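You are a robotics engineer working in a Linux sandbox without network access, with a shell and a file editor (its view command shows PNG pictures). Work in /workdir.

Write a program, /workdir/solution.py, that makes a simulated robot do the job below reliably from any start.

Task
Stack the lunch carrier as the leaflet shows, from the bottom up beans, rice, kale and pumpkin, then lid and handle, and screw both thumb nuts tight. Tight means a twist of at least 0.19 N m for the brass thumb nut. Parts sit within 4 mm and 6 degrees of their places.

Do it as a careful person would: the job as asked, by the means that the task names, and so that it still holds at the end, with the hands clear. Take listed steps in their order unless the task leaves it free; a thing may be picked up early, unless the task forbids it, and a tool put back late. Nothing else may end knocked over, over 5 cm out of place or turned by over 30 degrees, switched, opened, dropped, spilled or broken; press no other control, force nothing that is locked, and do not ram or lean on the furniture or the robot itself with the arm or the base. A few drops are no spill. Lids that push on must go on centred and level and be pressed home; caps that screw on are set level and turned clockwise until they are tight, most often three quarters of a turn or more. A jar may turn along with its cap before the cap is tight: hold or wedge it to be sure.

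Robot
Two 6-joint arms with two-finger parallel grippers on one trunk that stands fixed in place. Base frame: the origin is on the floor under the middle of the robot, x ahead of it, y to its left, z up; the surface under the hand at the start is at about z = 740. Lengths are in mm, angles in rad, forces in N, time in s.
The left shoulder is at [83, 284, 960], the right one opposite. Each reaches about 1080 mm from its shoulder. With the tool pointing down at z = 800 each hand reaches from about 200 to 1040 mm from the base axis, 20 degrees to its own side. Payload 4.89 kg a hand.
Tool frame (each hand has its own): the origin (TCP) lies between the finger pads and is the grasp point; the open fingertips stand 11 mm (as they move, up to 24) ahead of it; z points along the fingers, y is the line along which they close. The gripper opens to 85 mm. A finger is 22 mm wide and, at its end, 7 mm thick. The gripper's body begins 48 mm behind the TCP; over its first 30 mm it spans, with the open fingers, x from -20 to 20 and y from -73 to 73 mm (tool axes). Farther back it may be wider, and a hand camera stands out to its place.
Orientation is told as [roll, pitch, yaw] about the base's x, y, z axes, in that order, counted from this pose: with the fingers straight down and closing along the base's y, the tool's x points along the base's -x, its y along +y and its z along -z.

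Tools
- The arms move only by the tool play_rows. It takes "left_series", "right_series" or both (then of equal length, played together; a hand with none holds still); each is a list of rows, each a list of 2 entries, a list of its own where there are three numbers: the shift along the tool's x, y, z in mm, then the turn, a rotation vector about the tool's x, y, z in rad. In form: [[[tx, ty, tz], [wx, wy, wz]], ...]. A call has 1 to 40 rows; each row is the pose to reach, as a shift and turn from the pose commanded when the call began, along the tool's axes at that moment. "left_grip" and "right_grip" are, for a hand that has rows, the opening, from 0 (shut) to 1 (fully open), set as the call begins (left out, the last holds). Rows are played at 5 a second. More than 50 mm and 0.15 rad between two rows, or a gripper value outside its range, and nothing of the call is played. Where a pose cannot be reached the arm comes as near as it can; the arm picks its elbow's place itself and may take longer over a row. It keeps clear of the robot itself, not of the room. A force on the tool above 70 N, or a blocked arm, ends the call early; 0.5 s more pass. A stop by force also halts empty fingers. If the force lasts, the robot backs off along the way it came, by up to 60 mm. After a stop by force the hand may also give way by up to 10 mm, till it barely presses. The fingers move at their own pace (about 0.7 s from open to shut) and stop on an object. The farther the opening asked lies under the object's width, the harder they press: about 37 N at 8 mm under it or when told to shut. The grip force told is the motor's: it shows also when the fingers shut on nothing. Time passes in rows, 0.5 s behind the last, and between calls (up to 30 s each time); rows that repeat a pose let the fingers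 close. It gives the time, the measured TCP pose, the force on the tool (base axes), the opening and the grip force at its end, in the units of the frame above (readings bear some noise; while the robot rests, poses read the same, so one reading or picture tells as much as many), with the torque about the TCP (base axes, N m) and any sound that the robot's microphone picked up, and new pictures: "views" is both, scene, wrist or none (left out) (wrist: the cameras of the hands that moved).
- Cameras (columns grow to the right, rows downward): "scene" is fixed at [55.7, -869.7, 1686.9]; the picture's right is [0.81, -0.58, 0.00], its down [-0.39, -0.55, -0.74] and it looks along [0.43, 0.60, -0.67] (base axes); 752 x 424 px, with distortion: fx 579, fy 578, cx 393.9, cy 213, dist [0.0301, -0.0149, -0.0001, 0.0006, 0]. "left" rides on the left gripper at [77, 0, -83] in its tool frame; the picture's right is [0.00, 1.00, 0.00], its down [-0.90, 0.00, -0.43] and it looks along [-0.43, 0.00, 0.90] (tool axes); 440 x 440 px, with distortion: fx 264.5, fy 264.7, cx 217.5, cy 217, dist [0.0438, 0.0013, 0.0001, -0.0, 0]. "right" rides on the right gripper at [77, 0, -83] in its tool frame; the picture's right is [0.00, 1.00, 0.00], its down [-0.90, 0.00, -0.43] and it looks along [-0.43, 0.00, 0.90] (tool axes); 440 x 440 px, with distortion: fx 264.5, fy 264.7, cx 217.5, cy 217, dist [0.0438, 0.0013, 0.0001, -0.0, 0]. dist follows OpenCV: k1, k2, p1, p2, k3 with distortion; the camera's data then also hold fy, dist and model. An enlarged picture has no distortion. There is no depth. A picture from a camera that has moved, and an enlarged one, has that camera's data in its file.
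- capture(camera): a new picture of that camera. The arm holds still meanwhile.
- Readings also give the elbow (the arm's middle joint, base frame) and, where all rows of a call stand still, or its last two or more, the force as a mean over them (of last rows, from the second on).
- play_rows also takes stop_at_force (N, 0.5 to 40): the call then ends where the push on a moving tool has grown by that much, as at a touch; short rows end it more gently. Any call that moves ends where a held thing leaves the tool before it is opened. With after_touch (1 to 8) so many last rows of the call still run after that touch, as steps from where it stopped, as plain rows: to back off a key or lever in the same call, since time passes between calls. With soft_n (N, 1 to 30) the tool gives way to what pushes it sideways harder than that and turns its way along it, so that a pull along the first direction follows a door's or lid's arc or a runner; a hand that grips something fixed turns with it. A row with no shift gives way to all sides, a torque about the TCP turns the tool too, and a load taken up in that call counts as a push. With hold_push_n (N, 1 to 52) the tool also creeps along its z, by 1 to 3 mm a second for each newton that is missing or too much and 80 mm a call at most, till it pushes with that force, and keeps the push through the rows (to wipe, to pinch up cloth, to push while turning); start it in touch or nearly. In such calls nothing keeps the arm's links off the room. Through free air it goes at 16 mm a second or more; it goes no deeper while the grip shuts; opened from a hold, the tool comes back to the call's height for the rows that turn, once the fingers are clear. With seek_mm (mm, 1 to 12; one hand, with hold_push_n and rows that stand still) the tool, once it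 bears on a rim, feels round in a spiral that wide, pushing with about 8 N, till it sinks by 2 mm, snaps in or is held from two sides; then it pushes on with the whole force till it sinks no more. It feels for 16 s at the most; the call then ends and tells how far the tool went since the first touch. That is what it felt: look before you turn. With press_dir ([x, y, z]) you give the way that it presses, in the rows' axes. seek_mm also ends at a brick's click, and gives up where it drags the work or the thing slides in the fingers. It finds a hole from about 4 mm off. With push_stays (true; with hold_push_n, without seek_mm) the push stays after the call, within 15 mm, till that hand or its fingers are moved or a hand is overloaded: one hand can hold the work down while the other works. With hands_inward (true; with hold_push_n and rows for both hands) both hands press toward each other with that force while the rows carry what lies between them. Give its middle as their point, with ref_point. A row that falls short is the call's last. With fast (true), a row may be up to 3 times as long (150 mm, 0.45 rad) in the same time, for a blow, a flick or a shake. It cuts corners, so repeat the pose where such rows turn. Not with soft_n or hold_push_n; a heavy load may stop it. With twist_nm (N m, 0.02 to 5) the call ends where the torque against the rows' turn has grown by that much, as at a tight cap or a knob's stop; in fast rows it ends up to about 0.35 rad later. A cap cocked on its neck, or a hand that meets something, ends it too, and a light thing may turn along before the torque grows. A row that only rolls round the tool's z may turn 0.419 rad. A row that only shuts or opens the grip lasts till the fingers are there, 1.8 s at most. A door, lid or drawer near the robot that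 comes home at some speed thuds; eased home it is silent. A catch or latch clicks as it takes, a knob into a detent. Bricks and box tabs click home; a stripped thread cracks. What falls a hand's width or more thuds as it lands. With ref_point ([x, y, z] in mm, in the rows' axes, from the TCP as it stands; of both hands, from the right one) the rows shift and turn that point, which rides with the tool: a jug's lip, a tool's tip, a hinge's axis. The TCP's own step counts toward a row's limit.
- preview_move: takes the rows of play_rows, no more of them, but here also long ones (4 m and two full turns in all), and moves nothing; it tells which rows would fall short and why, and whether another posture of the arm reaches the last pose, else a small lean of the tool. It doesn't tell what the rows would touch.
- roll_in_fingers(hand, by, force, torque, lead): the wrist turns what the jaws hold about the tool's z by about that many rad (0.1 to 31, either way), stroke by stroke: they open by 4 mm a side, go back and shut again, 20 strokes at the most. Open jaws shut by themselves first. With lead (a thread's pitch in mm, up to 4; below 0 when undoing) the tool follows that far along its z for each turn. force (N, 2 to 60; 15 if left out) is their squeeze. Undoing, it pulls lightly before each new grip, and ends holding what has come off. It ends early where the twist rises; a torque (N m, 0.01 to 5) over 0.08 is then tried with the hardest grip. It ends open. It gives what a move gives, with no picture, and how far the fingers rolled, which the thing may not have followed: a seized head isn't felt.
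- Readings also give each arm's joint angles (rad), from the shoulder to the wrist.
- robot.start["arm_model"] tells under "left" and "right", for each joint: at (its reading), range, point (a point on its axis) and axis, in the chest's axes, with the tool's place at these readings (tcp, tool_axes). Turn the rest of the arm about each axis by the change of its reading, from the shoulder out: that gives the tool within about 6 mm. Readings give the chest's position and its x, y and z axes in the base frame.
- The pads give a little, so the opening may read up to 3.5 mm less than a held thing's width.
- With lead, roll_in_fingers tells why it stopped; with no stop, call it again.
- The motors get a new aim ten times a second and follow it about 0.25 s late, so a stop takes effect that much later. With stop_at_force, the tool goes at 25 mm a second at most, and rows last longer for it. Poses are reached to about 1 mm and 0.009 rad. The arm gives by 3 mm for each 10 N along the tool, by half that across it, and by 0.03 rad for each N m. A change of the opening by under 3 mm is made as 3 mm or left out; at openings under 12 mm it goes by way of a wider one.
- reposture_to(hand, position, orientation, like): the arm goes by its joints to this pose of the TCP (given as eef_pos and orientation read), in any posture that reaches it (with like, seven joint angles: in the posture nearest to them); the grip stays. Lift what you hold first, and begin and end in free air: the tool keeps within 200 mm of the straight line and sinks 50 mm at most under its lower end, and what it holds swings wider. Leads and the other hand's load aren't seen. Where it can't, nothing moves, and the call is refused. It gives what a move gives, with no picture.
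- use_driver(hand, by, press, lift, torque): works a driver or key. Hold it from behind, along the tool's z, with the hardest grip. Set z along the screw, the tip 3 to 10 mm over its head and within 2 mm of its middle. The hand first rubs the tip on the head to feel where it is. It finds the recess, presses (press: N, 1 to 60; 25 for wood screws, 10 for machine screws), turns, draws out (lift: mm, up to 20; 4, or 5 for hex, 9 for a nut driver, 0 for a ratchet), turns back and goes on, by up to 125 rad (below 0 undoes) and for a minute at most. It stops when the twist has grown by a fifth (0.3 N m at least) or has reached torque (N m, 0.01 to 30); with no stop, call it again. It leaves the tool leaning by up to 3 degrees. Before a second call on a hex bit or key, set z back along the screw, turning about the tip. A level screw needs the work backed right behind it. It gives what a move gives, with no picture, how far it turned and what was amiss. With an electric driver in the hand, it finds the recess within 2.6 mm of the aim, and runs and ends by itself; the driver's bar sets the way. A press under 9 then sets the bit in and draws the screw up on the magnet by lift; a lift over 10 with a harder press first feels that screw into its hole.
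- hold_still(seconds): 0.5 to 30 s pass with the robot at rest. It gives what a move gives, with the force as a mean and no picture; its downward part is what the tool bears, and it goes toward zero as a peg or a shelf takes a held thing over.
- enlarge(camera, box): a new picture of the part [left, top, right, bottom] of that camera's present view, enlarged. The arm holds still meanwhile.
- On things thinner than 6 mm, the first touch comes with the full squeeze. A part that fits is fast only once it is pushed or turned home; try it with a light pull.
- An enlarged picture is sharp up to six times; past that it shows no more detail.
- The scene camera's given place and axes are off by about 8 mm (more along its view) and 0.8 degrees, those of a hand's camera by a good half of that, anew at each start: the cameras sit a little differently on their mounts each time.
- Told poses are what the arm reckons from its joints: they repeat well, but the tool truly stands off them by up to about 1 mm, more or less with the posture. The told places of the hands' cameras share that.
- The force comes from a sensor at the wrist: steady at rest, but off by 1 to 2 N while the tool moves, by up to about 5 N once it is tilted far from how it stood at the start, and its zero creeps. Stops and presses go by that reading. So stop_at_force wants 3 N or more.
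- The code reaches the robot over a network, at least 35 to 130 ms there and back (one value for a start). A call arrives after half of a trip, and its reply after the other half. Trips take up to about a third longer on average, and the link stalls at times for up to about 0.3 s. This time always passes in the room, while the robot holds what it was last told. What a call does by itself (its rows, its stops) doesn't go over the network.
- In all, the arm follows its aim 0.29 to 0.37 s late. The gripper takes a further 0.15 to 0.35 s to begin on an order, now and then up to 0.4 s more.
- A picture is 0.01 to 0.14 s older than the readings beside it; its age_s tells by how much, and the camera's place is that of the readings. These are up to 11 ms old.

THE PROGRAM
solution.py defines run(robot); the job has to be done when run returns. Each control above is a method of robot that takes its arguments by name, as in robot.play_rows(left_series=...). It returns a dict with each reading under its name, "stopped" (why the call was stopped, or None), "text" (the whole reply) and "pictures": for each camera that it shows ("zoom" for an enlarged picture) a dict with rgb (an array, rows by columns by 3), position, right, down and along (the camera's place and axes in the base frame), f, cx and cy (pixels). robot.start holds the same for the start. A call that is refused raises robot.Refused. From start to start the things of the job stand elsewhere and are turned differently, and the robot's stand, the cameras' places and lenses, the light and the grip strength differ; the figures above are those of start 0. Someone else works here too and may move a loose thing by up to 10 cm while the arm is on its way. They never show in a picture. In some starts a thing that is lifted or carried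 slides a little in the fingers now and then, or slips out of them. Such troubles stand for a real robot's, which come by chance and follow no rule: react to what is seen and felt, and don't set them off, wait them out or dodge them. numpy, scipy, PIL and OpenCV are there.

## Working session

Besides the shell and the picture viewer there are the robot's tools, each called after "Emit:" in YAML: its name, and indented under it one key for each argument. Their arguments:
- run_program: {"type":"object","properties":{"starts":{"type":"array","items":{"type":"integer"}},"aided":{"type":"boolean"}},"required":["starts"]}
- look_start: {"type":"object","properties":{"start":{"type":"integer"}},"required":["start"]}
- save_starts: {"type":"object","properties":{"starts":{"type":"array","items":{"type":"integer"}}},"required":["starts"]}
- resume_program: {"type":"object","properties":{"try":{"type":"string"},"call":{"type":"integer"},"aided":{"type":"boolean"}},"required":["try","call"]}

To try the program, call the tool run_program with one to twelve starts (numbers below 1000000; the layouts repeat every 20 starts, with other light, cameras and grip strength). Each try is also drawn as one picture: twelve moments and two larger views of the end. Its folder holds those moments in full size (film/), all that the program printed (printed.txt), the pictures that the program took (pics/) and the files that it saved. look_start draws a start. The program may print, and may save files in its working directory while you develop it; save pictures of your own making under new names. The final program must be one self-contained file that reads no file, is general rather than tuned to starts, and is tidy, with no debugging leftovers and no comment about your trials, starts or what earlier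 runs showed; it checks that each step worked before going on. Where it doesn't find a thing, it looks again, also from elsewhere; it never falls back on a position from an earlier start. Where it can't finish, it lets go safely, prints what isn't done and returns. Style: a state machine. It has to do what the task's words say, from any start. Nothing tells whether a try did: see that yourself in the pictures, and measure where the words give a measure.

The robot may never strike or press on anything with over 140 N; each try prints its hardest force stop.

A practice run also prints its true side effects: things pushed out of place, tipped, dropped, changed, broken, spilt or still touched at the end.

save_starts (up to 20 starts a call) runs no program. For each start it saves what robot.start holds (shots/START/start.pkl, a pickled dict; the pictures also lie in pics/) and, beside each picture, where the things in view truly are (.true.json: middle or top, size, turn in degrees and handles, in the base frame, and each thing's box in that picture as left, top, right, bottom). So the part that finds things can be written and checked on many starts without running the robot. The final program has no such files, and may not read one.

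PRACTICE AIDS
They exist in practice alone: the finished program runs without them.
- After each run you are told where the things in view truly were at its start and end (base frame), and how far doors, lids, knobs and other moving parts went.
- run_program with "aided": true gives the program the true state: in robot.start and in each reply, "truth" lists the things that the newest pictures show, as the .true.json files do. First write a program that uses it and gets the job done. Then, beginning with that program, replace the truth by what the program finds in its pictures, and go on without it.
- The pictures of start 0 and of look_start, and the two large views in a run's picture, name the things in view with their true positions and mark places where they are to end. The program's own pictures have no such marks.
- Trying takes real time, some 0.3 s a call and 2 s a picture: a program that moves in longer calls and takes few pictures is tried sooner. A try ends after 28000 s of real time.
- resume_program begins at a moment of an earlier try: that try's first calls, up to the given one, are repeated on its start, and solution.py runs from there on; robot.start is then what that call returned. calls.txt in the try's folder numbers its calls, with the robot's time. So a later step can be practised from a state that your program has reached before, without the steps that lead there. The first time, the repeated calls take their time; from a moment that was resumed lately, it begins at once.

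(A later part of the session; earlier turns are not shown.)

```bash
cd /workdir && cat dev/build.sh && wc -l src/*.py && ls
```

```text
#!/bin/bash
# dev/build.sh [extra files appended]   (no arguments: the final program)
cd /workdir && cat src/*.py "$@" > solution.py && python3 -c "import ast;ast.parse(open('solution.py').read())" && wc -l solution.py
   75 src/10_head.py
  135 src/20_shapes.py
  179 src/30_fit.py
   44 src/40_spot.py
  118 src/45_parts.py
  198 src/50_hand.py
  595 src/60_job.py
 1344 total
data
dev
pics
runs
shots
solution.py
src
src_027
src_028
src_047
start0
v
```

```bash
cd /workdir && cat src/10_head.py src/20_shapes.py src/30_fit.py
```

```text
"""Stack the four-tier lunch carrier and screw its two thumb nuts tight."""
import itertools
import math
from collections import namedtuple

import cv2
import numpy as np
from scipy import ndimage
from scipy.spatial.transform import Rotation

TABLE = 740.0
EAR = 69.0              # from a part's middle to each of its two holes
ROD_TOP = 189.0         # above the table
CARRY_HEIGHT = 1050.0   # of the TCP, where anything that it holds passes over the carrier
CLEAR_X = 700           # up to here the TCP and its load keep off the leaflet at the table's far edge
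LEAFLET_SLOPE = 0.72    # how far it leans back for each mm of height
WRIST = (0, 0, -242)    # in the tool frame


# ---------------------------------------------------------------- poses (4 x 4)

def rigid(place=(0, 0, 0), turn=(0, 0, 0)):
    pose = np.eye(4)
    pose[:3, :3] = Rotation.from_rotvec(np.array(turn, float)).as_matrix()
    pose[:3, 3] = place
    return pose


def upright(x, y, z, yaw=0.0):
    return rigid((x, y, z), (0, 0, yaw))


def pointing_down(x, y, z, yaw=0.0):
    return upright(x, y, z, yaw) @ np.diag([-1.0, 1.0, -1.0, 1.0])


def shifted(pose, dx=0.0, dy=0.0, dz=0.0):
    return rigid((dx, dy, dz)) @ pose


def leaned(tool, angle):
    """The tool, turned about the line along which it closes so that its camera goes up."""
    return tool @ rigid(turn=(0, angle, 0))


def inverse(pose):
    return np.linalg.inv(pose)


def apply(pose, points):
    return np.asarray(points, float) @ pose[:3, :3].T + pose[:3, 3]


def turn_of(pose):
    return Rotation.from_matrix(pose[:3, :3]).as_rotvec()


def yaw_of(pose):
    """Heading of a part or of the tool, taken from its y axis."""
    return math.atan2(-pose[0, 1], pose[1, 1])


def lean_of(pose):
    """How far a part leans from standing upright."""
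    return math.acos(np.clip(pose[2, 2], -1, 1))


def wrapped(angle, near=0.0, period=2 * math.pi):
    return near + (angle - near + period / 2) % period - period / 2


def distance(a, b):
    """Between two poses, seen from above."""
    return float(np.linalg.norm(a[:2, 3] - b[:2, 3]))


# ---------------------------------------------------------------- shapes

class Solid:
    """A cylinder (maybe oval or bored) or a box, with the edges that show in pictures.

    edges: t top, b bottom, s sides, i top of the bore, o its bottom.
    """

    def __init__(self, pose, half, curved, bore=0.0, edges='', weight=1.0):
        self.pose, self.half, self.curved = pose, np.array(half, float), curved
        self.bore, self.edges, self.weight = bore, edges, weight

    def moved(self, pose, edges=True):
        return Solid(pose @ self.pose, self.half, self.curved, self.bore,
                     self.edges if edges else '', self.weight)

    def outline(self, eye, step):
        """Points on the edges as seen from the eye, and the edges' directions there."""
        a, b, h = self.half
        runs, lines = [], []
        if self.curved:
            bore = self.bore
            for kind, ra, rb, z in (('t', a, b, h), ('b', a, b, -h), ('i', bore, bore, h), ('o', bore, bore, -h)):
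                if kind in self.edges:
                    t = np.linspace(0, 2 * math.pi, max(16, int(math.pi * (ra + rb) / step)), endpoint=False)
                    runs.append((np.c_[ra * np.cos(t), rb * np.sin(t), 0 * t + z],
                                 np.c_[-np.sin(t), rb / ra * np.cos(t), 0 * t]))
            ex, ey = apply(inverse(self.pose), eye)[:2] / (a, b)
            spread = math.acos(1 / max(1.0, math.hypot(ex, ey)))
            corners = [(a * math.cos(t), b * math.sin(t))
                       for t in (math.atan2(ey, ex) + spread, math.atan2(ey, ex) - spread)]
        else:
            corners = [(a, b), (-a, b), (-a, -b), (a, -b)]
            for kind, z in (('t', h), ('b', -h)):
                if kind in self.edges:
                    lines += [((*corners[k - 1], z), (*corners[k], z)) for k in range(4)]
        if 's' in self.edges:
            lines += [((*c, -h), (*c, h)) for c in corners]
        for start, end in np.array(lines, float):
            length = np.linalg.norm(end - start)
            count = max(2, int(length / step))
            t = (np.arange(count)[:, None] + 0.5) / count
            runs.append((start + t * (end - start), np.tile((end - start) / length, (count, 1))))
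        points, along = (np.concatenate(column) for column in zip(*runs))
        return apply(self.pose, points), along @ self.pose[:3, :3].T

    def hides(self, points, eye, margin):
        """Which of the points this solid, grown by the margin, hides from the eye."""
        local = inverse(self.pose)
        start = apply(local, points)
        ray = apply(local, eye) - start + 1e-9
        half = self.half + margin

        def within_oval(radii):
            o, d = start[:, :2] / radii, ray[:, :2] / radii
            dd, od = (d * d).sum(1), (o * d).sum(1)
            root = np.sqrt(np.maximum(od * od - dd * ((o * o).sum(1) - 1), 0))
            return (-od - root) / dd, (-od + root) / dd

        near, far = (-half - start) / ray, (half - start) / ray
        enter = np.maximum(np.minimum(near, far).max(1), 0)
        leave = np.minimum(np.maximum(near, far).min(1), 1)
        if self.curved:
            first, last = within_oval(half[:2])
            enter, leave = np.maximum(enter, first), np.minimum(leave, last)
        hidden = enter < leave
        if self.bore:
            first, last = within_oval(np.full(2, self.bore - margin))
            hidden &= (enter < first) | (leave > last)
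        return hidden

    def distance_to(self, points):
        local = apply(inverse(self.pose), points)
        beyond = np.abs(local) - self.half
        if self.curved:
            beyond[:, 0] = (np.linalg.norm(local[:, :2] / self.half[:2], axis=1) - 1) * self.half[:2].min()
            beyond[:, 1] = 0
        return np.linalg.norm(np.maximum(beyond, 0), axis=1)


def drum(radius, z0, z1, edges='', x=0.0, bore=0.0, radius_y=None, weight=1.0):
    return Solid(rigid((x, 0, (z0 + z1) / 2)), (radius, radius_y or radius, (z1 - z0) / 2),
                 True, bore, edges, weight)


def block(xs, ys, zs, edges=''):
    spans = np.array([xs, ys, zs], float)
    return Solid(rigid(spans.mean(1)), np.abs(spans[:, 1] - spans[:, 0]) / 2, False, edges=edges)


def moved(shape, pose, edges=True):
    return [solid.moved(pose, edges) for solid in shape]


def extent(shape, pose, margin=0.0):
    """Points that span the shape at that pose."""
    signs = np.array(list(itertools.product((-1, 1), repeat=3)))
    return np.concatenate([apply(pose @ solid.pose, signs * (solid.half + margin)) for solid in shape])


def at_both_ends(*solids):
    return list(solids) + moved(solids, upright(0, 0, 0, math.pi))


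# Each part stands on z = 0 with its holes along x.
TIN = [drum(49.1, 41.2, 41.4, 'ti', bore=48.05), drum(47, 38, 40.9, 'i', bore=45.9),
       drum(50, 5.3, 40, 'bs', bore=46), drum(45, 0, 20)] + at_both_ends(
    drum(11.6, 28, 39.5, 'tbsi', EAR, 4.2, weight=2), block((49, 60), (-8.8, 8.8), (28, 39.5), 't'))
LID = [drum(50, 6, 11.5, 'ts'), drum(45, 0, 6), drum(7, 12, 25), drum(11.5, 25, 36, 'ts')] + at_both_ends(
    drum(11.5, 6, 14, 'tbsi', EAR, 4, weight=2), block((48.5, 60), (-9, 9), (6, 14), 't'))
HANDLE = [Solid(rigid((0, 0, 58), (0, math.pi / 2, 0)), (10, 10, 32), True, edges='s')] + at_both_ends(
    drum(11.5, 0, 8, 'tbsi', EAR, 4, weight=2), block((32, 60), (-10, 10), (5, 8), 't'),
    block((32, 35), (-10, 10), (8, 68), 'ts'))
NUT = [drum(13, 5, 17, 'tbsi', bore=3.4), drum(8, 0, 5, 'bso', bore=3.4)]
TOP_EAR = [drum(11.5, 170, 178, 'ti', bore=4.3)]        # the handle's, as it sits on the stack
ROD_TIP = [drum(3, 178, ROD_TOP - 1, 'ts', weight=3), drum(2.1, ROD_TOP - 1, ROD_TOP, 't', weight=2)]
FRAME = [drum(87.4, 1, 9.5, 'tb', radius_y=59.4), drum(46.7, 9.5, 12, 't', bore=46)] + at_both_ends(
    drum(2.9, 12, 178, 's', EAR), *moved(ROD_TIP, upright(EAR, 0, 0)))


def gripper_shape(gap):
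    """The fingers and their linkage in the tool frame, as far as they get into the camera's way."""
    def link(start, end, half_width):
        (y0, z0), (y1, z1) = start, end
        pose = rigid((0, (y0 + y1) / 2, (z0 + z1) / 2), (math.atan2(z1 - z0, y1 - y0), 0, 0))
        return Solid(pose, (half_width, math.hypot(y1 - y0, z1 - z0) / 2 + 7, 7.5), False)

    inner, share = gap / 2, gap / 85
    tip = 24.5 - 13 * share ** 2
    knuckle, heel = (inner + 7.7, tip - 44.5), (inner + 25.7, tip - 51)
    return at_both_ends(block((-11.5, 11.5), (inner, inner + 8), (tip - 40, tip)),
                        block((-8, 8), (inner + 6, inner + 14), (tip - 45, tip - 3)),
                        link(knuckle, (13.2, -77.5), 19), link(knuckle, heel, 13),
                        link(heel, (55 + 7 * share, -63.5 - 24 * share), 9))

# ---------------------------------------------------------------- fitting shapes to pictures

CAMERA_MOUNT = rigid((76.75, 0, -83.2))
CAMERA_MOUNT[:3, :3] = np.array([[0, 1, 0], [-0.90269, 0, -0.43029], [-0.43029, 0, 0.90269]]).T

# match: the share of a shape's edges that the pictures bear out; evidence: those, less the others.
Fit = namedtuple('Fit', 'pose match evidence mount', defaults=(0.0, 0.0, None))
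NEAR, FAR = (4, 2.5, 1.5, 1, 1), (10, 7, 5, 3, 2, 1.5, 1)      # pixels over which edges pull, pass by pass


def camera_pose(picture):
    pose = rigid(picture['position'])
    pose[:3, :3] = Rotation.from_matrix(np.c_[picture['right'], picture['down'], picture['along']]).as_matrix()
    return pose


class View:
    """An undistorted picture, the pose of what carries its camera, and the solids in its way."""

    def __init__(self, picture, carrier, mount, screens=()):
        self.rgb = np.asarray(picture['rgb'])
        self.image = cv2.GaussianBlur(self.rgb.astype(np.float32), (0, 0), 0.8)
        self.f, self.centre = picture['f'], np.array([picture['cx'], picture['cy']])
        self.carrier, self.mount, self.screens = carrier, mount, list(screens)

    @property
    def eye(self):
        return (self.carrier @ self.mount)[:3, 3]

    def project(self, points, mount=None):
        """Pixels of base-frame points, and their depths."""
        seen = apply(inverse(self.carrier @ (self.mount if mount is None else mount)), points)
        depth = np.maximum(seen[..., 2:], 1.0)
        return self.centre + self.f * seen[..., :2] / depth, depth[..., 0]

    def shows(self, points, border=2):
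        """Which base-frame points lie in the picture and behind no screen."""
        pixels, depth = self.project(points)
        size = np.array(self.rgb.shape[1::-1])
        shown = (depth > 20) & (pixels > border).all(-1) & (pixels < size - 1 - border).all(-1)
        for solid in self.screens:
            shown &= ~solid.hides(points, self.eye, 1.0)
        return shown

    def sample(self, image, pixels):
        pixels = pixels.astype(np.float32)
        return cv2.remap(image, pixels[..., 0], pixels[..., 1], cv2.INTER_LINEAR, borderMode=cv2.BORDER_REPLICATE)

    def edges_of(self, shape, pose, spacing=4.0):
        """The shape's visible edge points (in its own frame), their normals in the picture and weights."""
        eye = apply(inverse(pose), self.eye)
        found = [(np.zeros((0, 3)), np.zeros((0, 3)), np.zeros(0), np.zeros(0))]
        for index, solid in enumerate(shape):
            if solid.edges:
                step = spacing * np.linalg.norm(eye - solid.pose[:3, 3]) / self.f
                points, along = solid.outline(eye, step)
                found.append((points, along, np.full(len(points), solid.weight), np.full(len(points), index)))
        points, along, weights, owner = (np.concatenate(column) for column in zip(*found))
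        keep = self.shows(apply(pose, points))
        for index, solid in enumerate(shape):
            rest = np.flatnonzero(keep)
            own = owner[rest] == index
            keep[rest[own]] = ~solid.hides(points[rest[own]], eye, -0.1)
            keep[rest[~own]] = ~solid.hides(points[rest[~own]], eye, 0.3)
        points, along, weights = points[keep], along[keep], weights[keep]
        tangent = self.project(apply(pose, points + 0.1 * along))[0] - self.project(apply(pose, points))[0]
        tangent /= np.linalg.norm(tangent, axis=1, keepdims=True) + 1e-12
        return points, np.c_[-tangent[:, 1], tangent[:, 0]], weights

    def edges_near(self, pixels, normals, reach, count=4):
        """For each pixel, the clearest edges along its normal: their offsets and strengths (0 to 1)."""
        offsets = np.arange(-reach - 1.5, reach + 1.6, 0.5)
        line = pixels[:, None] + offsets[None, :, None] * normals[:, None]
        aside = np.c_[normals[:, 1], -normals[:, 0]][:, None]
        profile = sum(self.sample(self.image, line + k * aside) for k in (-1.5, 0, 1.5)) / 3
        slope = np.linalg.norm(profile[:, 2:] - profile[:, :-2], axis=2)
        slope *= 100 / (30 + profile[:, 1:-1].mean(2))
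        left, mid, right = slope[:, :-2], slope[:, 1:-1], slope[:, 2:]
        peaks = np.where((mid > left) & (mid >= right), mid, 0)
        exact = offsets[2:-2] + 0.25 * (right - left) / np.maximum(2 * mid - left - right, 1e-6)
        best = np.argsort(-peaks, axis=1)[:, :count]
        height = np.take_along_axis(peaks, best, 1)
        strength = height ** 2 / (height ** 2 + 5.0 ** 2) * np.sqrt(height / (height[:, :1] + 1e-6))
        return np.where(height > 0, np.take_along_axis(exact, best, 1), 0), strength

    def grain(self, blur):
        """The direction of the edges at each pixel, as a vector of twice their angle."""
        gx = cv2.Sobel(self.image, cv2.CV_32F, 1, 0, scale=0.125)
        gy = cv2.Sobel(self.image, cv2.CV_32F, 0, 1, scale=0.125)
        xx, yy, xy = (gx * gx).sum(2), (gy * gy).sum(2), (gx * gy).sum(2)
        floor = (0.06 * (30 + self.image.mean(2))) ** 2
        field = np.dstack([xx - yy, 2 * xy]) / (xx + yy + floor)[..., None]
        return cv2.GaussianBlur(field, (0, 0), blur)


def fit(shape, pose, views, slack, blurs=NEAR, mount_slack=None):
    """Pull a shape onto the edges in the views.

    slack: how far the pose may be off, along (mm) and about (rad) its own axes.
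    mount_slack: the same for the camera's mount, which is then found too.
    """
    sigma = np.array(list(slack) + list(mount_slack or ()), float)
    state = np.zeros(len(sigma))

    def unpack(x):
        x = x * sigma
        mount = views[0].mount @ rigid(x[6:9], x[9:]) if mount_slack else None
        return pose @ rigid(x[:3], x[3:6]), mount

    for blur in blurs:
        now, mount = unpack(state)
        nearby = [unpack(state + 1e-3 * axis) for axis in np.eye(len(sigma))]
        rows = []
        for view in views:
            points, normals, weights = view.edges_of(shape, now)
            if len(points):
                pixels, depth = view.project(apply(now, points), mount)
                slopes = [((view.project(apply(p, points), m)[0] - pixels) * normals).sum(1) * 1e3 for p, m in nearby]
                rows.append((np.transpose(slopes), *view.edges_near(pixels, normals, 3 * blur), weights, view.f / depth))
        if not rows:
            return Fit(pose)
        jacobian, offsets, strengths, weights, scale = (np.concatenate(column) for column in zip(*rows))
        width = np.maximum(blur, 0.12 * scale)[:, None]
        step = np.zeros(len(sigma))
        for _ in range(6):
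            odds = strengths * np.exp(-0.5 * ((offsets - (jacobian @ step)[:, None]) / width) ** 2)
            trust = odds / (odds.sum(1, keepdims=True) + 0.1)
            gain = weights / (2.0 * blur) ** 2
            normal = jacobian.T @ (jacobian * (gain * trust.sum(1))[:, None]) + np.eye(len(sigma))
            step = np.linalg.solve(normal, jacobian.T @ (gain * (trust * offsets).sum(1)) - state)
        state += step
    found, mount = unpack(state)
    borne_out = weights[odds.max(1) > 0.25].sum()
    return Fit(found, borne_out / weights.sum(), 2 * borne_out - weights.sum(), mount)


def search(shape, guess, view, reach, swing, keep=3):
    """The likeliest poses within reach (mm) and swing (rad) of a guess, by trying them all."""
    scale = view.f / view.project(guess[:3, 3])[1]
    stride = max(1.5 / scale, reach / 14)
    grain = view.grain(max(1.5, stride * scale * 0.7))
    steps = np.arange(-(reach // stride), reach // stride + 1) * stride
    shifts = np.array([(dx, dy, 0) for dx in steps for dy in steps])
    lever = min(EAR, np.abs(extent(shape, np.eye(4))[:, :2]).max())
    turns = int(swing * lever / max(stride, 2.0))
    tried = []
    for turn in np.linspace(-swing, swing, 2 * turns + 1) if turns else [0.0]:
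        pose = guess @ upright(0, 0, 0, turn)
        points, normals, weights = view.edges_of(shape, pose, spacing=7.0)
        if len(points):
            seen = view.sample(grain, view.project(apply(pose, points)[None] + shifts[:, None])[0])
            wanted = np.c_[normals[:, 0] ** 2 - normals[:, 1] ** 2, 2 * normals[:, 0] * normals[:, 1]]
            scores = (seen * wanted).sum(2) @ weights / (weights.sum() + 20)
            tried += [(scores[k], shifted(pose, *shifts[k])) for k in np.argsort(-scores)[:12]]
    best = []
    for _, pose in sorted(tried, key=lambda entry: -entry[0]):
        apart = (distance(pose, other) + lever * abs(wrapped(yaw_of(pose) - yaw_of(other))) for other in best)
        if len(best) < keep and min(apart, default=math.inf) > 2.5 * stride + 1:
            best.append(pose)
    return best


def locate(shape, guess, view, slack, reach, swing, blurs=NEAR):
    """The best fit among the likeliest poses near a guess."""
    fits = [fit(shape, pose, [view], slack, blurs) for pose in search(shape, guess, view, reach, swing)]
    return max(fits, key=lambda found: found.match, default=Fit(guess))


def rod_in_hole(view, hole):
    """Where a rod stands in the hole at that pose, seen from above: its tip is lighter than the gap round it."""
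    steps = np.arange(-1.5, 1.6, 0.1)
    shifts = np.array([(x, y, 0) for x in steps for y in steps if math.hypot(x, y) < 1.6])
    angles = np.linspace(0, 2 * math.pi, 48, endpoint=False)
    ring = np.c_[np.cos(angles), np.sin(angles), 0 * angles]
    light = np.log(view.image.mean(2) + 8)
    tip, gap = (view.sample(light, view.project(apply(hole, shifts[:, None] + radius * ring + (0, 0, ROD_TOP - 1)))[0])
                for radius in (2.6, 3.3))
    return hole @ rigid(shifts[np.argmax((tip - gap).sum(1))])
```

```bash
cd /workdir && cat src/40_spot.py src/45_parts.py src/50_hand.py
```

```text
# ---------------------------------------------------------------- spotting things by their colours

TABLE_X, TABLE_Y = (300, 1030), (-680, 680)

# A ring about a thing's middle, at some height; its tone against the table's; and how much its
# brightness may vary. A tone is the logarithm of the brightness, of red/green and of blue/green.
Patch = namedtuple('Patch', 'inner outer height tone mottle')


def spot(patches, view, step=2.0):
    """The places on the table where the view shows these patches, as (misfit, x, y); under 5 is a plain likeness."""
    grid = np.dstack(np.meshgrid(np.arange(*TABLE_X, step), np.arange(*TABLE_Y, step), indexing='ij'))
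    red, green, blue = cv2.split(np.log(view.image + 8))
    tones = np.dstack([(red + green + blue) / 3, red - green, blue - green])

    def from_above(height):
        pixels, depth = view.project(np.dstack([grid, np.full(grid.shape[:2], TABLE + height)]))
        inside = (depth > 20) & (pixels > 0).all(2) & (pixels < len(tones) - 1).all(2)
        return view.sample(tones, pixels), inside.astype(np.float32)

    plan, inside = from_above(0)
    if not inside.any():
        return []
    plan[inside == 0] = np.median(plan[inside > 0], axis=0)
    table = ndimage.median_filter(plan[::10, ::10], (15, 15, 1), mode='mirror')
    table = cv2.resize(table, plan.shape[1::-1])
    misfit = 0.0
    for patch in patches:
        plan, inside = from_above(patch.height)
        span = np.arange(-(patch.outer // step), patch.outer // step + 1) * step
        radius = np.hypot(span[:, None], span)
        ring = ((radius >= patch.inner) & (radius <= patch.outer)).astype(np.float32)
        plan = (plan - table) * inside[..., None]
        share, tone, square = (cv2.filter2D(field, -1, ring / ring.sum()) for field in (inside, plan, plan[..., 0] ** 2))
        tone /= share[..., None] + 1e-3
        variance = square / (share + 1e-3) - tone[..., 0] ** 2
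        tolerance = (0.2, 0.035, 0.035) + 0.1 * np.abs(patch.tone)
        misfit += (((tone - patch.tone) / tolerance) ** 2).sum(2) + variance / patch.mottle ** 2 + 40 * (1 - share) ** 2
    misfit /= len(patches)
    lows = (misfit == ndimage.minimum_filter(misfit, round(44 / step))) & (misfit < 20)
    places = np.c_[grid[lows], np.full(lows.sum(), TABLE + patches[0].height)]
    return [(cost, *place[:2]) for cost, place, shown in zip(misfit[lows], places, view.shows(places)) if shown]


# ---------------------------------------------------------------- the parts

# grips: tool poses in the part's frame; opening, width: of the jaws around it and on it;
# mouth: height of its holes' lower ends; core: height of what the fingers hold it by;
# swing: how far its heading can be off before it looks the same; falls: its tilts about x once fallen over.
Kind = namedtuple('Kind', 'shape grips opening width mouth core swing falls')
# seat: where it belongs, in the carrier's frame.
Part = namedtuple('Part', 'name kind patches seat')

TINS = Kind(TIN, [pointing_down(0, y, 48, yaw) for y in (-47.6, 47.6) for yaw in (0, math.pi)],
            opening=21, width=5.2, mouth=28, core=30, swing=math.pi / 2, falls=())
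LIDS = Kind(LID, [pointing_down(0, 0, 43, side * math.pi / 2) for side in (-1, 1)],
            opening=47, width=24.1, mouth=6, core=30, swing=math.pi / 2, falls=())
HANDLES = Kind(HANDLE, [pointing_down(0, 0, 64.5, side * math.pi / 2) for side in (-1, 1)],
               opening=85, width=69.9, mouth=0, core=58, swing=math.pi / 2, falls=(math.pi / 2,))
NUTS = Kind(NUT, [pointing_down(0, 0, 26.5, k * math.pi / 8) for k in range(16)],
            opening=44, width=25.9, mouth=0, core=11, swing=0.0, falls=(0.735, math.pi / 2, math.pi))


def bare_table(inner, outer, height):
    return Patch(inner, outer, height, (-0.1, 0, 0), 0.3)


def tin(name, food, enamel, height):
    return Part(name, TINS, [Patch(0, 35, 20, food, 0.4), Patch(46, 50, 40, enamel, 0.5)], upright(0, 0, height))


def nut(name, x):
    return Part(name, NUTS, [Patch(5, 11, 17, (-0.65, 0.24, -0.74), 0.4), bare_table(21, 28, 17)], upright(x, 0, 184))


PARTS = [
    tin('bean tin', (-1.48, 0.46, -0.21), (-0.64, -0.15, 0.31), 12),
    tin('rice tin', (-0.04, 0.07, -0.11), (-0.56, 0.47, -0.03), 48),
    tin('kale tin', (-1.40, -0.30, -0.53), (-0.32, 0.11, -0.47), 84),
    tin('pumpkin tin', (-0.85, 0.57, -0.80), (-0.58, -0.13, -0.23), 120),
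    Part('lid', LIDS, [Patch(0, 8, 36, (-1.12, 0.03, -0.02), 0.3), Patch(28, 44, 12, (0.33, 0.02, -0.04), 0.12),
                       bare_table(56, 66, 12)], upright(0, 0, 156)),
    Part('handle', HANDLES, [Patch(0, 8, 60, (-0.63, 0.42, -0.29), 0.25), Patch(14, 26, 60, (-0.3, 0.14, -0.1), 0.4),
                             bare_table(38, 50, 60)], upright(0, 0, 170)),
    nut('first nut', EAR),
    nut('second nut', -EAR),
]
FRAME_PATCHES = [Patch(0, 55, 10, (-0.78, -0.02, 0.02), 0.2), Patch(62, 84, 10, (-0.45, 0, 0), 0.5), bare_table(92, 104, 10)]

STANDING = (4, 4, 0.3, 0.003, 0.003, 0.08)      # how far the fit may move a thing that rests on the table
ASKEW = (6, 6, 8, 0.15, 0.15, 0.08)             # the same for one that rests on something else
FAIR_MATCH, GOOD_MATCH, CLOSE_MATCH = 0.6, 0.72, 0.8
ENOUGH_EVIDENCE = 50


def sightings(patches, views, avoid=()):
    """Where the views show these colours, away from the poses to avoid: (misfit, pose, view), the likeliest first."""
    seen = [(misfit, upright(x, y, TABLE), view) for view in views for misfit, x, y in spot(patches, view)]
    return sorted((each for each in seen if all(distance(each[1], pose) > 24 for pose in avoid)), key=lambda each: each[0])


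def find(shape, patches, swing, views, avoid=()):
    """The pose of a thing that stands on the table, by its colours and then its edges; None if no view shows it."""
    for _, guess, view in [each for each in sightings(patches, views, avoid) if each[0] < 5][:4]:
        found = locate(shape, guess, view, STANDING, 35 if shape is FRAME else 20 if swing else 10, swing)
        if found.match > FAIR_MATCH:
            return upright(*found.pose[:2, 3], TABLE, yaw_of(found.pose))
    return None


def refit(kind, guess, view, reach, swing, slack=STANDING):
    """Find a part near a guess; it keeps the guess's height and tilt unless the slack is ASKEW."""
    pivot = rigid(apply(guess, (0, 0, kind.core)))
    lie = inverse(pivot) @ guess
    found = locate(moved(kind.shape, lie), pivot, view, slack, reach, swing, FAR if slack is ASKEW else NEAR)
    level = upright(*found.pose[:2, 3], pivot[2, 3], yaw_of(found.pose) if swing else 0.0)
    return found._replace(pose=(found.pose if slack is ASKEW else level) @ lie)


def or_askew(kind, found, view, reach, swing):
    """That fit, unless the part is plainly better taken to rest askew on something."""
    if found.match > CLOSE_MATCH:
        return found
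    askew = refit(kind, found.pose, view, reach, swing, ASKEW)
    return askew if askew.match > max(found.match + 0.15, GOOD_MATCH) else found


def make_out(part, place, view):
    """How a part lies whose colours show at that place: upright, fallen over or askew."""
    kind, reach = part.kind, 20 if part.kind.swing else 10
    ray = place[:3, 3] + (0, 0, part.patches[0].height) - view.eye

    def attempt(tilt, heading, swing):
        lie = upright(0, 0, 0, heading) @ rigid(turn=(tilt, 0, 0)) @ rigid((0, 0, -kind.core))
        height = TABLE - extent(kind.shape, lie)[:, 2].min()
        return refit(kind, rigid(view.eye + ray * (height - view.eye[2]) / ray[2]) @ lie, view, reach, swing)

    fits = [attempt(tilt, 0, kind.swing) for tilt in (0, math.pi) if tilt in (0, *kind.falls)]
    if max(found.match for found in fits) < CLOSE_MATCH:
        fits += [attempt(tilt, k * math.pi / 6, math.pi / 12) for tilt in kind.falls if tilt < math.pi for k in range(12)]
    return or_askew(kind, max(fits, key=lambda found: found.evidence), view, reach, kind.swing)


def makeshift_grips(kind, pose):
    """Grips across a part that has fallen over or is hemmed in, good only for putting it down again."""
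    core, floor, grips = apply(pose, (0, 0, kind.core)), extent(kind.shape, pose)[:, 2].min(), []
    for grip, lean in itertools.product(kind.grips, (-0.45, 0.0, 0.45, 0.8) if kind.falls else ()):
        if abs((pose @ grip)[2, 1]) < 0.15:
            tool = leaned(pointing_down(*core, yaw_of(pose @ grip)), lean) @ rigid((0, 0, kind.core - grip[2, 3]))
            lowest = extent(gripper_shape(kind.width), tool)[:, 2].min()
            x, _, z = apply(tool, WRIST)
            if x < max(CLEAR_X + 50, core[0] - 70) + LEAFLET_SLOPE * (z - TABLE):
                grips.append(inverse(pose) @ shifted(tool, dz=max(0, max(floor, TABLE) + 2.5 - lowest)))
    return grips


def righted(held):
    """The tool, leaned as far as it can be over a table to have a part that is held so most nearly upright."""
    tools = (leaned(pointing_down(0, 0, 0), lean) for lean in np.arange(-0.46, 1.16, 0.02))
    return min(tools, key=lambda tool: lean_of(tool @ held))


# ---------------------------------------------------------------- one arm

class Setback(Exception):
    """A step didn't work out; the message says how."""


class Hand:
    """An arm with its gripper and camera. Poses are those of the tool, in the base frame."""

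    def __init__(self, robot, side):
        self.robot, self.side = robot, side
        self.outward = 1 if side == 'left' else -1
        self.base = np.add(robot.start['chest position'], robot.start['arm_model'][side]['point'][0])
        self.mount = CAMERA_MOUNT
        self.lens = robot.start['pictures'][side]
        self.load = []                      # the solids that it holds, in the tool frame
        self.yielding = np.zeros(3)         # the shift to make before the next stroke
        self.note(robot.start)

    def note(self, reply):
        """Take over this arm's readings from a reply."""
        def read(name):
            return reply[f'{self.side}_{name}']

        turn = Rotation.from_euler('xyz', read('orientation')).as_rotvec()
        self.pose = rigid(read('eef_pos'), turn) @ pointing_down(0, 0, 0)
        self.force = np.array(read('contact_force'), float)
        self.twist = float(read('moment')[2])
        self.gap = float(read('finger_gap'))
        return reply

    def heading(self, pose):
        """The way the arm points with the tool at that pose: the middle of the yaws that the wrist can give."""
        x, y, _ = apply(pose, WRIST) - self.base
        return math.atan2(y, x) + self.outward * math.asin(134 / max(math.hypot(x, y), 134))

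    def wrist(self, pose, back, aside):
        """Points of the wrist, whose links go 100 mm back and then 134 mm aside to the forearm."""
        heading = self.heading(pose)
        across = np.array([-math.sin(heading), math.cos(heading), 0])
        link = np.cross(across, pose[:3, 2])
        return apply(pose, WRIST) + np.outer(back, link / np.linalg.norm(link)) + np.outer(aside, self.outward * across)

    def spare_reach(self, pose):
        """How much farther out the arm could hold the tool, at this height and lean."""
        x, y, z = self.wrist(pose, 100, 134)[0] - self.base
        return math.sqrt(max(817 ** 2 - z ** 2, 0)) - math.hypot(x, y)

    def leeway(self, pose):
        """How far the tool is from where the arm is stretched out, or else folded up."""
        return min(self.spare_reach(pose), np.linalg.norm(self.wrist(pose, 100, 134)[0] - self.base) - 175)

    def wrist_turn(self, pose):
        return abs(wrapped(yaw_of(pose) - self.heading(pose)))

    def within_reach(self, pose, margin=12.0):
        """The pose, drawn in as far as the arm's reach demands."""
        inward = self.base[:2] - pose[:2, 3]
        return shifted(pose, *inward / np.linalg.norm(inward) * max(0, margin - self.spare_reach(pose)))

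    def backed_off(self, pose, way):
        return self.within_reach(pose @ rigid((0, 0, -way)))

    def at_height(self, pose, z):
        return self.within_reach(shifted(pose, dz=z - pose[2, 3]))

    def bulk(self, pose, opening):
        """Balls (middles, radii) that enclose load, fingers, gripper, camera and wrist at that pose."""
        balls = [(0, side * (opening / 2 + 5), z, 12) for side in (-1, 1) for z in (10, -10, -30)]
        balls += [(0, y, z, 24) for y in (-52, -26, 0, 26, 52) for z in (-68, -95)]
        balls += [(0, 0, z, 48) for z in (-130, -170, -210)] + [(77, 0, -95, 30), (45, 0, -110, 30)]
        balls += [(*point, 0) for solid in self.load if solid.edges for point in solid.outline(np.zeros(3), 20)[0]]
        balls = np.array(balls, float)
        wrist = self.wrist(pose, (0, 50, 100, 100, 100, 100, 100, 150), (0, 0, -40, 0, 45, 90, 134, 134))
        return np.r_[apply(pose, balls[:, :3]), wrist], np.r_[balls[:, 3], [48] * len(wrist)]

    def clearance(self, pose, opening, solids):
        middles, radii = self.bulk(pose, opening)
        return min((solid.distance_to(middles) - radii).min() for solid in solids)

    def play(self, rows, opening=None, **options):
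        """Play rows (poses relative to the present one); tells why they were stopped, if so."""
        options[f'{self.side}_series'] = [[row[:3, 3].tolist(), turn_of(row).tolist()] for row in rows]
        if opening is not None:
            options[f'{self.side}_grip'] = min(1.0, opening / 85.0)
        return self.note(self.robot.play_rows(**options))['stopped']

    def rows_to(self, goal, pace):
        """A straight, gently starting and ending path; the wrist never turns through its dead sector."""
        start = self.pose
        yaws = [wrapped(yaw_of(pose), self.heading(pose)) for pose in (start, goal)]
        tilts = [turn_of(inverse(pointing_down(0, 0, 0, yaw)) @ pose) for yaw, pose in zip(yaws, (start, goal))]
        way = np.linalg.norm(goal[:3, 3] - start[:3, 3])
        turn = abs(yaws[1] - yaws[0]) + np.linalg.norm(tilts[1] - tilts[0])
        count = math.ceil(max(way / pace, turn / 0.13, 0.1))
        speeds = [1.0] * count if count < 3 else [0.4] + [1.0] * count + [0.4]
        margin, rows = min(12, self.spare_reach(start), self.spare_reach(goal)), []
        for share in np.cumsum(speeds) / sum(speeds):
            place, yaw, tilt = (a + share * (b - a) for a, b in ((start[:3, 3], goal[:3, 3]), yaws, tilts))
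            rows.append(inverse(start) @ self.within_reach(pointing_down(*place, yaw) @ rigid(turn=tilt), margin))
        return rows

    def go(self, goal, pace=40.0, opening=None, **options):
        """Move to a pose, by pace mm a row at most; tells why it was stopped, if so."""
        while True:
            rows = self.rows_to(goal, pace)
            stopped = self.play(rows[:22], opening, **options)
            if stopped or len(rows) <= 22:
                return stopped

    def travel(self, goal, opening=None):
        """A move through free air, which has to arrive."""
        stopped = self.go(goal, 28.0 if self.load else 45.0, opening)
        if stopped or np.linalg.norm(self.pose[:3, 3] - goal[:3, 3]) > 12:
            raise Setback(f'the {self.side} hand did not arrive ({stopped or "out of reach"})')

    def settle(self, goal, within=0.3):
        """Arrive, and take out what error is left."""
        self.travel(goal)
        for _ in range(3):
            error = inverse(goal) @ self.pose
            if max(np.linalg.norm(error[:2, 3]), EAR * np.linalg.norm(turn_of(error))) < within:
                break
            self.travel(goal)

    def lower(self, depth, pace, force):
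        """Go straight down until something is touched; tells why it stopped, if so."""
        return self.go(shifted(self.pose, dz=-depth), pace, stop_at_force=force)

    def rise(self):
        """Go up to the carrying height, straight up for as long as the arm's reach allows."""
        start, way = self.pose, CARRY_HEIGHT - self.pose[2, 3]
        stages = 1 if self.spare_reach(shifted(start, dz=way)) > 12 else math.ceil(way / 70)
        for stage in range(stages if way > 5 else 0):
            self.travel(self.at_height(start, start[2, 3] + way * (stage + 1) / stages))

    def skim(self, goal, solids):
        """Take the load toward the goal without lifting it, back from the far edge first, until it nears a solid."""
        x, y, z = self.pose[:3, 3]
        tilt = inverse(pointing_down(x, y, z, yaw_of(self.pose))) @ self.pose
        for corner in (self.pose.copy(), goal):
            end = self.within_reach(pointing_down(min(corner[0, 3], CLEAR_X), corner[1, 3], z, yaw_of(corner)) @ tilt)
            way = [self.pose @ row for row in self.rows_to(end, 15)]
            free = list(itertools.takewhile(lambda pose: self.clearance(pose, self.gap, solids) > 20, way))
            if len(free) > 1:
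                self.travel(free[-1])
            if len(free) < len(way):
                return

    def set_jaws(self, opening):
        return self.play([np.eye(4)] * 4, opening)

    def push_and_turn(self, angle):
        """Turn clockwise under a light push."""
        self.play([rigid(turn=(0, 0, angle * k / 9)) for k in range(1, 10)], hold_push_n=6)

    def regrip(self, yaw, opening):
        """Open and turn back to that yaw for another stroke; gives the force and twist with nothing held."""
        back = wrapped(yaw_of(self.pose) - yaw)
        rows = [rigid(turn=(0, 0, back * k / 4)) for k in (0, 0, 0, 1, 2, 3, 4)]
        self.play(rows + [rigid(self.yielding @ self.pose[:3, :3], (0, 0, back))] * 2, opening)
        self.yielding = np.zeros(3)
        return self.force, self.twist

    def yield_to(self, push):
        """Have the next stroke start nearer to the axis of what is turned, which this side force points to."""
        if np.linalg.norm(push[:2]) > 1.2:
            self.yielding = 0.2 * push * (1, 1, 0)

    def vantage(self, points, yaw, lowest):
        """The pose that has the camera most nearly and closely over the points, with all of them in sight."""
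        points = np.asarray(points, float)
        pose = pointing_down(0, 0, lowest, yaw)
        pose = shifted(pose, *(points.mean(0) - (pose @ self.mount)[:3, 3])[:2])
        steps = np.arange(-150, 151, 10)
        shifts = np.array(list(itertools.product(steps, steps, range(0, 161, 20))), float)
        view = View(self.lens, pose, self.mount, moved(gripper_shape(self.gap) + self.load, pose))
        shown = view.shows((points - shifts[:, None]).reshape(-1, 3), border=12).reshape(len(shifts), -1).mean(1)
        cost = np.linalg.norm(shifts[:, :2], axis=1) + 0.8 * shifts[:, 2] - 5000 * shown
        poses = (shifted(pose, *shifts[k]) for k in np.argsort(cost))
        return next((pose for pose in poses if self.spare_reach(pose) > 12), self.at_height(pose, lowest))

    def look(self, points=None):
        """A view of the given base-frame points, enlarged to fit them, or else the whole picture."""
        width = self.lens['rgb'].shape[1]
        corner, side = np.zeros(2), width
        if points is not None:
            pixels = np.clip(View(self.lens, self.pose, self.mount).project(points)[0], 0, width)
            side = int(np.clip(np.ptp(pixels, axis=0).max() * 1.06 + 8, width / 6 + 1, width))
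            corner = np.clip((pixels.min(0) + pixels.max(0) - side) / 2, 0, width - side)
        left, top = (int(value) for value in corner)
        picture = self.robot.enlarge(camera=self.side, box=[left, top, left + side, top + side])['pictures']['zoom']
        self.pose[:3, :3] = (camera_pose(picture) @ inverse(CAMERA_MOUNT))[:3, :3]     # finer than the reading
        screens = moved(gripper_shape(self.gap) + self.load, self.pose)
        return View(picture, self.pose.copy(), self.mount, screens)
```

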